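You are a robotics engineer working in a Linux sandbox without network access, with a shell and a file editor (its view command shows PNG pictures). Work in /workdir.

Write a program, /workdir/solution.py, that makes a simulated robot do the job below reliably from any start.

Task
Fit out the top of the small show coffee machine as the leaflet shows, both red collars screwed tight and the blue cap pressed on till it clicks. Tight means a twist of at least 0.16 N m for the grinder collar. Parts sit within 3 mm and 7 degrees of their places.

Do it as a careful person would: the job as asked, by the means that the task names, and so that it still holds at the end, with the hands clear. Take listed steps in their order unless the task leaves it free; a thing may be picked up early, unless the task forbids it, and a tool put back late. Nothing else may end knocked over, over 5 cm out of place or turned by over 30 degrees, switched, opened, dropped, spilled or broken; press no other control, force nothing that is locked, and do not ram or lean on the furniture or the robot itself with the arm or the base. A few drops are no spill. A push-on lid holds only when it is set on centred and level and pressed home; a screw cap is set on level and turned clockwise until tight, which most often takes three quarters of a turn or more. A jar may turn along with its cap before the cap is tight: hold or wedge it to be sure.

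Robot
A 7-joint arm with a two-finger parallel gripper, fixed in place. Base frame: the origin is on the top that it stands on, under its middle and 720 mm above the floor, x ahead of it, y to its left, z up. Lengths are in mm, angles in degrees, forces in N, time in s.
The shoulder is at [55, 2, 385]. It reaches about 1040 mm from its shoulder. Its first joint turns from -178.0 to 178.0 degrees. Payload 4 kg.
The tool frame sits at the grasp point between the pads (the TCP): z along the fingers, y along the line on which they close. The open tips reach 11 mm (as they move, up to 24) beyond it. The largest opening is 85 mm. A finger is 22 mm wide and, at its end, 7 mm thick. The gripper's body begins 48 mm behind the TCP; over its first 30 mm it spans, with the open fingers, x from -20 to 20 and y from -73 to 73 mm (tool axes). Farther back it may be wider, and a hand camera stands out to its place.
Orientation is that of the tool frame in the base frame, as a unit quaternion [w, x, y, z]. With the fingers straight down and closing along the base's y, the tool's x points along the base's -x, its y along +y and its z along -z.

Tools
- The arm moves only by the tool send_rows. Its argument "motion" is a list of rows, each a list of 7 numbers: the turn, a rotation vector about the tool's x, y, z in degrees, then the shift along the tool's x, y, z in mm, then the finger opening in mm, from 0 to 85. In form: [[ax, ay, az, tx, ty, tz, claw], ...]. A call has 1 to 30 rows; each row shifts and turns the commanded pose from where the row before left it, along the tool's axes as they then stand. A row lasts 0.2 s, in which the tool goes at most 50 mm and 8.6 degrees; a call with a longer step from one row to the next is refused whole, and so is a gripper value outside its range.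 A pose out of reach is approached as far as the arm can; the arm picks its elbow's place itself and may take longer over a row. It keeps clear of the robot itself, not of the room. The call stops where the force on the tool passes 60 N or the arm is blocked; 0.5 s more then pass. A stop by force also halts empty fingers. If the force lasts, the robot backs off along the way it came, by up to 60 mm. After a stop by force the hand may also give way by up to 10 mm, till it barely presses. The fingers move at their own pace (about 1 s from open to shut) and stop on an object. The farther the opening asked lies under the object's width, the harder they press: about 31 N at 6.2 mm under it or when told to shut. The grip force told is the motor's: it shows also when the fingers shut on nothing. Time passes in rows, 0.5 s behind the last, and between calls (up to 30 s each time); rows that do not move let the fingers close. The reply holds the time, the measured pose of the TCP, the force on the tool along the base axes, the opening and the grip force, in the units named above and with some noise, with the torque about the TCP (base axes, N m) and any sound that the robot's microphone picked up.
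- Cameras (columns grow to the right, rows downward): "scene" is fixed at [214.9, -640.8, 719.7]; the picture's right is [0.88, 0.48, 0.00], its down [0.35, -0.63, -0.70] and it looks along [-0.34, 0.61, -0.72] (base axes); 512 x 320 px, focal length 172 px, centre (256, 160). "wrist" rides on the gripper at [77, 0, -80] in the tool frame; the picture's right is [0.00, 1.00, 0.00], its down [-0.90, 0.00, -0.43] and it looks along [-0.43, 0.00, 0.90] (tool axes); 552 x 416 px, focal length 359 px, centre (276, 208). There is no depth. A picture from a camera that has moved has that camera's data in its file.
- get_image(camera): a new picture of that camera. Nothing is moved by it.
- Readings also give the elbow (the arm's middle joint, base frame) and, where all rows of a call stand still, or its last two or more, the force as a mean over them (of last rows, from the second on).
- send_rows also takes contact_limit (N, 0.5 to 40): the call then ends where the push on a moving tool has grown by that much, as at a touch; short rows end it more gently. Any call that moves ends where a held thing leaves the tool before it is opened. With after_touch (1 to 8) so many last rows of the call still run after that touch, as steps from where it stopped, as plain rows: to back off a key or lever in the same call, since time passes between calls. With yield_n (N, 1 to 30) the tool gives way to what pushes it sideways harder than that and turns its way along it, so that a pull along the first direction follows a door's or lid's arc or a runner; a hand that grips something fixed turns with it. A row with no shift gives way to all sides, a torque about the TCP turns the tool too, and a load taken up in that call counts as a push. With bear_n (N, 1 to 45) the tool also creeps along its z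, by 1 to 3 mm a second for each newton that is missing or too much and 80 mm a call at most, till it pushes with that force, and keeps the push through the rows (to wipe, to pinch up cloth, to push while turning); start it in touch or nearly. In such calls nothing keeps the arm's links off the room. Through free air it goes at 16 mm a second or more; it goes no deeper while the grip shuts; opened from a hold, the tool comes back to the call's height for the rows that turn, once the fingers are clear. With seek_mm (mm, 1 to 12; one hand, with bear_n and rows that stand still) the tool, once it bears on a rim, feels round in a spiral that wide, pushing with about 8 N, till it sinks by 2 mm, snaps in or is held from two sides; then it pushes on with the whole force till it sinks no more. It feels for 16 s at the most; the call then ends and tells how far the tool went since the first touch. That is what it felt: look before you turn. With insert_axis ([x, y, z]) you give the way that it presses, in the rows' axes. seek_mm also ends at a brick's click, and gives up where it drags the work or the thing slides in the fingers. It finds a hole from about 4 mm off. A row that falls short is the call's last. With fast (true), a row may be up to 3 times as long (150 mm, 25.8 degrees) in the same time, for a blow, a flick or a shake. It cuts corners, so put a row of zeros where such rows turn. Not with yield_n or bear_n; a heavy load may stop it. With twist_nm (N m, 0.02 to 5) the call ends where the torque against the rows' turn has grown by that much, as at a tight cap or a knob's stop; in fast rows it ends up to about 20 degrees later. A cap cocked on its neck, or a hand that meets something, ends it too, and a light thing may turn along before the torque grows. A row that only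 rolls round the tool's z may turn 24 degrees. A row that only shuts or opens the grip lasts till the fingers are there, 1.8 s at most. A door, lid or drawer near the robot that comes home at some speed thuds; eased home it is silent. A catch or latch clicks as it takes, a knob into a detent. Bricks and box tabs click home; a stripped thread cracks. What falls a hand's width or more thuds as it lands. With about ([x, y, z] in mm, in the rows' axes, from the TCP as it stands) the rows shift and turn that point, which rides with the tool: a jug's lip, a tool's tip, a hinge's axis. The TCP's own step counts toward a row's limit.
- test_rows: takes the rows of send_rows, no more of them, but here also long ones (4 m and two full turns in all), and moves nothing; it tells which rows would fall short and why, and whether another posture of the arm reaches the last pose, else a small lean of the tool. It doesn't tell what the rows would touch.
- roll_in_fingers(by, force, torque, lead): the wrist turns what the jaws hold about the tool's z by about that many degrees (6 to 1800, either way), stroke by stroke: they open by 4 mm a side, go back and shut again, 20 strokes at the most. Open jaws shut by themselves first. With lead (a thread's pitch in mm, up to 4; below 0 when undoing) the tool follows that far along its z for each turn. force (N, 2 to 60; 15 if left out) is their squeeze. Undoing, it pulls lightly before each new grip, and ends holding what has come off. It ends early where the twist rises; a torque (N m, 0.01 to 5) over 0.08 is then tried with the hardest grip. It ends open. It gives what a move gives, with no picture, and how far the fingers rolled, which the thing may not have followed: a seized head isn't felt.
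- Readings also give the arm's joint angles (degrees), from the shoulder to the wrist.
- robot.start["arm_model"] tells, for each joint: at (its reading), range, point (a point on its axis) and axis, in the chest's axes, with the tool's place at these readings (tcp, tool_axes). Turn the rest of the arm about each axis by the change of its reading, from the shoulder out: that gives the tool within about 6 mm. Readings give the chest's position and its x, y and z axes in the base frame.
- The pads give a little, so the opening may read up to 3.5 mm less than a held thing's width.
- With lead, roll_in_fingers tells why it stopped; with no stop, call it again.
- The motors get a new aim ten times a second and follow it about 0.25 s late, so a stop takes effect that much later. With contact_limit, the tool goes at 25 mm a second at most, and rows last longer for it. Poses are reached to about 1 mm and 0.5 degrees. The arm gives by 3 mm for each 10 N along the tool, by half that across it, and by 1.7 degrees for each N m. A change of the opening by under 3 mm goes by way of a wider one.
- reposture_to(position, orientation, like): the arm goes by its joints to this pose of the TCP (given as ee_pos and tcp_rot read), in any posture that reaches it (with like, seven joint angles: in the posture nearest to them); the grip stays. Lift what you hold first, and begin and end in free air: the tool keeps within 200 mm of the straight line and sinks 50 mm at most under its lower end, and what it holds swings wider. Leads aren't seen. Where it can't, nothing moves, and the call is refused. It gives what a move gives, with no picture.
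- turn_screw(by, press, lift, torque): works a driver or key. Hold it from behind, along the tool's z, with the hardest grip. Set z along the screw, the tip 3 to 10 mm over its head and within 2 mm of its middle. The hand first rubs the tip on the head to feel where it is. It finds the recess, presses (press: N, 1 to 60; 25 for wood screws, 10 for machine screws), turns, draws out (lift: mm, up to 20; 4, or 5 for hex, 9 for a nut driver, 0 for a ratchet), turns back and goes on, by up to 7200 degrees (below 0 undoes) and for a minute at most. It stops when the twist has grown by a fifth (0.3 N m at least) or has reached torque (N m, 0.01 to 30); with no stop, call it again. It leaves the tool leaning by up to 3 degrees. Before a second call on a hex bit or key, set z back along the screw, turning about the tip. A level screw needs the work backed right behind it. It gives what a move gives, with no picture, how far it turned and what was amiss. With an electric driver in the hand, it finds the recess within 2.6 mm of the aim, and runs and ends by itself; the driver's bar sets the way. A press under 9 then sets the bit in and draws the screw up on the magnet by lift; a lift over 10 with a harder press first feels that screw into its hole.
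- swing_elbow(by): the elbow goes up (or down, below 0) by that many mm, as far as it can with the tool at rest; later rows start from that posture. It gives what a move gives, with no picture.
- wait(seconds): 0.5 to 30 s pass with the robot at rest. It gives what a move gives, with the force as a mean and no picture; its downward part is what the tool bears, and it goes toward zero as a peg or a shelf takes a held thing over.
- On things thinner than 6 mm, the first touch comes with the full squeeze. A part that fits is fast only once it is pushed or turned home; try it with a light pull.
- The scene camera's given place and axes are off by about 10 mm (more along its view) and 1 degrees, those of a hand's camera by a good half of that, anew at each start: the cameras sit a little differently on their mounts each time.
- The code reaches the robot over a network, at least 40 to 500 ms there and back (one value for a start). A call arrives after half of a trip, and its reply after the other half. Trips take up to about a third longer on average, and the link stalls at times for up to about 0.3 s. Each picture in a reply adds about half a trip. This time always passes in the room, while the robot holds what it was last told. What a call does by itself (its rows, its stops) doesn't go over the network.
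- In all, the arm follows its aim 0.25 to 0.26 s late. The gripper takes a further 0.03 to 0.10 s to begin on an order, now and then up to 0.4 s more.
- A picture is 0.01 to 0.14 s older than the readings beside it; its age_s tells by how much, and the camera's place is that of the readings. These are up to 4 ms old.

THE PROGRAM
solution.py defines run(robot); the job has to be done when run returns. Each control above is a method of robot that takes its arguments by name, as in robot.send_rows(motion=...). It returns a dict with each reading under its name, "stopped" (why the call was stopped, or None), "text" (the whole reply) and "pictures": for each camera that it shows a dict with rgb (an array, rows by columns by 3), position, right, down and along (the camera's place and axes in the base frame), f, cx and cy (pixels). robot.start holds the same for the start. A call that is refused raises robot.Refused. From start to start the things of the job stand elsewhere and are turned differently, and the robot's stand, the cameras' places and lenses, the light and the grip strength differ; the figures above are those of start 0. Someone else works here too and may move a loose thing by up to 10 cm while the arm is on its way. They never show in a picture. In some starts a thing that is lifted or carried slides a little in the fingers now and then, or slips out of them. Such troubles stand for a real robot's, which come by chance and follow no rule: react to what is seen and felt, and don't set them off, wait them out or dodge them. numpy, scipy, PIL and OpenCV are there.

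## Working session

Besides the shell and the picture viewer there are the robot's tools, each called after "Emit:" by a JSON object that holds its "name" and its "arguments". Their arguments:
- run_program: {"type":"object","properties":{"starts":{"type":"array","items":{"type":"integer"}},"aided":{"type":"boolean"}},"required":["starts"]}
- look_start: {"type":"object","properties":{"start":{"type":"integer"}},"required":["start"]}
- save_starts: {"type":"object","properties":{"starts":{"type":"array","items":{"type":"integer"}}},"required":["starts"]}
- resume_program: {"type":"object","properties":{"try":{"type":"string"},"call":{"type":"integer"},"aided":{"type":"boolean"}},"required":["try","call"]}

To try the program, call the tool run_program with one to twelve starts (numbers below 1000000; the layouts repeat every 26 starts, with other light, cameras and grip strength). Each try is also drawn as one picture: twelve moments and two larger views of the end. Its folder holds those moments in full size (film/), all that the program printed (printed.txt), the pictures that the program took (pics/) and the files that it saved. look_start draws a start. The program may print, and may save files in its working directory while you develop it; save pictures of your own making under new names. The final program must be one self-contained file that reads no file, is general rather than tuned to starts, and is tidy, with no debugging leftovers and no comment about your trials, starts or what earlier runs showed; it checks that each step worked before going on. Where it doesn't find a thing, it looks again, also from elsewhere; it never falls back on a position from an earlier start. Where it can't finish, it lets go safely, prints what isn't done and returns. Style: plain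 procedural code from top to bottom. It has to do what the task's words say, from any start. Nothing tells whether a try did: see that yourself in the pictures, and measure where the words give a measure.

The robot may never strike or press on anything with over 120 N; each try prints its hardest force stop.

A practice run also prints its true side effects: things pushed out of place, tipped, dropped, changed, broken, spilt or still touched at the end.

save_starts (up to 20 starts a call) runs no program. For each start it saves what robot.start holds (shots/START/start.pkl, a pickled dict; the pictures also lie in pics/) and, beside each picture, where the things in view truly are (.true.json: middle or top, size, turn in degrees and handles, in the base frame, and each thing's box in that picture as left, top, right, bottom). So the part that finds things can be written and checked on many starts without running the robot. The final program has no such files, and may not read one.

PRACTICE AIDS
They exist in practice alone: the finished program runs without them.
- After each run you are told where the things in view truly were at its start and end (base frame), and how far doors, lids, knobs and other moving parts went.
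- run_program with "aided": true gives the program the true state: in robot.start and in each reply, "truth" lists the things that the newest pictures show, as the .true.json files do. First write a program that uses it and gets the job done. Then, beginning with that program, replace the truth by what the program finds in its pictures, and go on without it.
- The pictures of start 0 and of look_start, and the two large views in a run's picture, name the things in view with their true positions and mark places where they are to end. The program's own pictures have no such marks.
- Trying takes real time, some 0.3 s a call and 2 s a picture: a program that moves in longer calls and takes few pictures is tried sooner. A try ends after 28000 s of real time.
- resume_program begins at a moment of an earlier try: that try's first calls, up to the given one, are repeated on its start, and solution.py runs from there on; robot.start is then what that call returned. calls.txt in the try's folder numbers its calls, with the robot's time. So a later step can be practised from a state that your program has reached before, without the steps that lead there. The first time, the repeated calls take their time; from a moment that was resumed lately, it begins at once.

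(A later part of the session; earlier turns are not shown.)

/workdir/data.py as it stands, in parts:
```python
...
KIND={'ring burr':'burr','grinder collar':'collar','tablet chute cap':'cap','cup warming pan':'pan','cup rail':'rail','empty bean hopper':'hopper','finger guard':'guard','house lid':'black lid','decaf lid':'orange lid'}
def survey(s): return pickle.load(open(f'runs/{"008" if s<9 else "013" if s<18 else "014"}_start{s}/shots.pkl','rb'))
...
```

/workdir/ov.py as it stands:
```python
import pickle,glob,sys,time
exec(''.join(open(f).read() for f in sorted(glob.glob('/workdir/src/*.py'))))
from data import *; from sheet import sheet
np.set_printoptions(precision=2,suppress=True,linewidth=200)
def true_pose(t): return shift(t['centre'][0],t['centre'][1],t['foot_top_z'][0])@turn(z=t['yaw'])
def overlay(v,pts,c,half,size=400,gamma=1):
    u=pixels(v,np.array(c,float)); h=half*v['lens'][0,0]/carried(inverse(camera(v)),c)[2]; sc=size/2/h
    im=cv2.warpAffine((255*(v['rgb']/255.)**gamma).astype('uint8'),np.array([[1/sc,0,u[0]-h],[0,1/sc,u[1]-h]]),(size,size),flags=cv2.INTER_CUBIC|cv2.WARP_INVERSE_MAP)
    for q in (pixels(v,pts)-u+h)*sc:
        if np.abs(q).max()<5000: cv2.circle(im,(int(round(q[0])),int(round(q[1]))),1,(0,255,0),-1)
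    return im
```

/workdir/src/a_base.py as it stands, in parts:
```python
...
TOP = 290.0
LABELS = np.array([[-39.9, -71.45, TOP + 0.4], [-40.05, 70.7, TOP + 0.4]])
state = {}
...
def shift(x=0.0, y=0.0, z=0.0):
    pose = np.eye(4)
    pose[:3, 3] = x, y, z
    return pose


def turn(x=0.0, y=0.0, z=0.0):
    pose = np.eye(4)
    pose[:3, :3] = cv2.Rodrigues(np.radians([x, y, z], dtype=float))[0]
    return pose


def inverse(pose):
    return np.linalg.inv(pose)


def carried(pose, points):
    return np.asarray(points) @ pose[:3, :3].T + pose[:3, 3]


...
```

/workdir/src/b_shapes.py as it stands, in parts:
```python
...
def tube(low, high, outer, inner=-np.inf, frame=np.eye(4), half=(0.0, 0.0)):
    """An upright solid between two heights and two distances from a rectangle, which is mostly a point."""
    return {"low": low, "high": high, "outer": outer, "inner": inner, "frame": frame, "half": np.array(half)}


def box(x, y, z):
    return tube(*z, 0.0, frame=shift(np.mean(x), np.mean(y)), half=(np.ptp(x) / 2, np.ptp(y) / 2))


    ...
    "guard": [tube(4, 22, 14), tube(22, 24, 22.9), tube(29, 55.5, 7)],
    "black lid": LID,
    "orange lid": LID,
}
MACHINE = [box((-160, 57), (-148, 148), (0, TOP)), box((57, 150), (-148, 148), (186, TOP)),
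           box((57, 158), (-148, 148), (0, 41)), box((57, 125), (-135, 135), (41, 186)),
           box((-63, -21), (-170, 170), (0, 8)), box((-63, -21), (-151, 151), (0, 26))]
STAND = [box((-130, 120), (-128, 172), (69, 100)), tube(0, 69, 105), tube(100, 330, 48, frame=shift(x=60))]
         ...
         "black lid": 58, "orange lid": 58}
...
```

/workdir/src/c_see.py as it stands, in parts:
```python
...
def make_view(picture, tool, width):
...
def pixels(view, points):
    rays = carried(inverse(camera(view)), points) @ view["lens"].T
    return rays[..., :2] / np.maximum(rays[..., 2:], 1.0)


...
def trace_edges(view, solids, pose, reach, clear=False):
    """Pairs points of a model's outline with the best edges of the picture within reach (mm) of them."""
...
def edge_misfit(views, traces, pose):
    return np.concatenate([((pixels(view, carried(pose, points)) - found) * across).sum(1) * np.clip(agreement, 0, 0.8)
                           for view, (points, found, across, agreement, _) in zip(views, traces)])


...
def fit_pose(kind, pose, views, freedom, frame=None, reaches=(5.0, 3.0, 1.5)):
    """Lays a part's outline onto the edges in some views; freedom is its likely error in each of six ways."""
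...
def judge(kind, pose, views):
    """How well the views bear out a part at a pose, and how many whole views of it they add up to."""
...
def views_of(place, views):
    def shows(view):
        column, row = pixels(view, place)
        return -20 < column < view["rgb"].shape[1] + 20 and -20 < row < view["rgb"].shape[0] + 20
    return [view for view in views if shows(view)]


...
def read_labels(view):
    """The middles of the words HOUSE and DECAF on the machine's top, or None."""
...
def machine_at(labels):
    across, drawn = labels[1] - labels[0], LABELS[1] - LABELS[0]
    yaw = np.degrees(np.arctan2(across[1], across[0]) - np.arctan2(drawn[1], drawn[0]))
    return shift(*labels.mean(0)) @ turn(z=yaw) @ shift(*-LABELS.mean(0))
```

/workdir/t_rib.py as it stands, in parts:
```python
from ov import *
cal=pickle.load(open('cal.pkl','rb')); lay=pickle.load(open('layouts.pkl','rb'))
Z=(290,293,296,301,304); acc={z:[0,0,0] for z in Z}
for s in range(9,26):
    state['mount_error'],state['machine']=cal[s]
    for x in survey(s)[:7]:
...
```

View /workdir/pics/a.png

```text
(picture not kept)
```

```bash
cd /workdir && ls src && python3 - <<'E'
s=open('src/b_shapes.py').read()
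s=s.replace('(-145, 145)','(-148, 148)').replace('box((-63, -21), (-149, 149), (0, 26))','box((-63, -21), (-151, 151), (0, 26))')
s+='''FITTINGS = [tube(TOP, 304, 24.4, 20.6, shift(-90, y)) for y in (-72, 72)] + [
    tube(TOP, 298, 14.3, 11.2, shift(-10)), tube(TOP - 1.5, TOP - 1.5, 2, frame=shift(-6), half=(152, 146))]
'''
open('src/b_shapes.py','w').write(s)
E
cat > t_cal.py <<'E'
from ov import *
lay=pickle.load(open('layouts.pkl','rb'))
def one(s):
    V=[make_view(x['pic'],x['tool'],x['width']) for x in survey(s) if x['tag'] in('first','cal')]
    state['mount_error']=np.eye(4); T=shift(327,lay[s][0])
    for it in range(2):
        obs=[(v,pixels(v,l),l) for v in V for l in [read_labels(v)] if l is not None]
        M0=machine_at(obs[0][2])
        def res(x):
            state['mount_error']=shift(*x[:3])@turn(*x[3:6]); state['machine']=M=M0@shift(x[6],x[7])@turn(z=x[8])
            return np.ravel([pixels(v,carried(M,LABELS))-p for v,p,_ in obs])
        x=least_squares(res,np.zeros(9),loss='cauchy',f_scale=.3).x; res(x)
    def err(): E=inverse(T)@state['machine']; return [E[0,3],E[1,3],np.degrees(E[1,0])]
    out=[err()]; x0=x.copy(); xs=[x0]
    for F,w in ((FITTINGS[:3],3),(FITTINGS,3),(FITTINGS,8)):
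        x=x0.copy()
        for reach in (1.5,1.):
            res(x); tr=[trace_edges(v,F,state['machine'],reach) for v in V]
            x=least_squares(lambda x:np.r_[np.tile(res(x),w*w),edge_misfit(V,tr,state['machine'])],x,loss='cauchy',f_scale=.4).x
        res(x); out.append(err()); xs.append(x)
    # consistency of far views under each calibration
    S=[make_view(x['pic'],x['tool'],x['width']) for x in survey(s) if x['tag']=='survey']; far=[]
    for x in xs:
        res(x); e=[]
        for t in lay[s][1]:
            k=KIND.get(t['name'])
            if k in('collar','cap','orange lid','black lid'):
                for v in views_of(t['centre'],S):
                    if judge(k,true_pose(t),[v])[1]>.95: e.append(fit_pose(k,true_pose(t),[v],np.array([5,5,0,0,0,0]),reaches=(3,2))[:2,3]-t['centre'][:2])
        far.append(np.sqrt(np.mean(np.square(e))))
    return out,xs,far
from multiprocessing import Pool
R=Pool(2).map(one,range(9,26))
E=np.array([r[0] for r in R]); X=np.array([r[1] for r in R])
print('mean',E.mean(0),'std',E.std(0),'max',abs(E-E.mean(0)).max(0),'dx mean',(X-X[:,:1]).mean(0),'dx std',(X-X[:,:1]).std(0),np.mean([r[2] for r in R],0),np.max([r[2] for r in R],0),sep='\n')
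E
export OMP_NUM_THREADS=1 OPENBLAS_NUM_THREADS=1; time python3 t_cal.py
```

```text
a_base.py
b_shapes.py
c_see.pymultiprocessing.pool.RemoteTraceback: 
"""
Traceback (most recent call last):
  File "/workdir/t_cal.py", line 29, in one
    if judge(k,true_pose(t),[v])[1]>.95: e.append(fit_pose(k,true_pose(t),[v],np.array([5,5,0,0,0,0]),reaches=(3,2))[:2,3]-t['centre'][:2])
       ~~~~~^^^^^^^^^^^^^^^^^^^^
  File "<string>", line 329, in judge
KeyError: 'white'
"""

The above exception was the direct cause of the following exception:

Traceback (most recent call last):
  File "/workdir/t_cal.py", line 33, in <module>
    R=Pool(2).map(one,range(9,26))
KeyError: 'white'

real	0m4.155s
user	0m6.673s
sys	0m0.637s
```

```bash
cd /workdir && echo "state['white']=np.array([200.,195,185]); cv2.setNumThreads(1)" >> ov.py; export OMP_NUM_THREADS=1 OPENBLAS_NUM_THREADS=1; time python3 t_cal.py
```

```text
mean
[[-0.02 -0.06  0.02]
 [-0.01  0.01  0.03]
 [-0.1  -0.01  0.02]
 [-0.05 -0.05  0.02]]
std
[[0.22 0.23 0.13]
 [0.21 0.21 0.1 ]
 [0.22 0.23 0.09]
 [0.22 0.23 0.11]]
max
[[0.43 0.4  0.26]
 [0.4  0.38 0.24]
 [0.42 0.45 0.19]
 [0.43 0.42 0.22]]
dx mean
[[ 0.    0.    0.    0.    0.    0.    0.    0.    0.  ]
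 [ 0.07  0.22 -0.59  0.   -0.02 -0.02  0.01  0.07  0.01]
 [ 0.03  0.53  0.06  0.1  -0.01  0.   -0.08  0.05 -0.01]
 [ 0.03  0.18  0.03  0.04 -0.01  0.01 -0.03  0.01 -0.01]]
dx std
[[0.   0.   0.   0.   0.   0.   0.   0.   0.  ]
 [0.25 0.13 0.14 0.03 0.06 0.06 0.03 0.07 0.06]
 [0.15 0.21 0.12 0.05 0.03 0.1  0.03 0.09 0.1 ]
 [0.07 0.11 0.07 0.02 0.02 0.05 0.02 0.04 0.05]]
[0.63 0.64 0.67 0.61]
[0.87 0.89 1.09 0.81]
real	0m16.014s
user	0m28.971s
sys	0m0.978s
```

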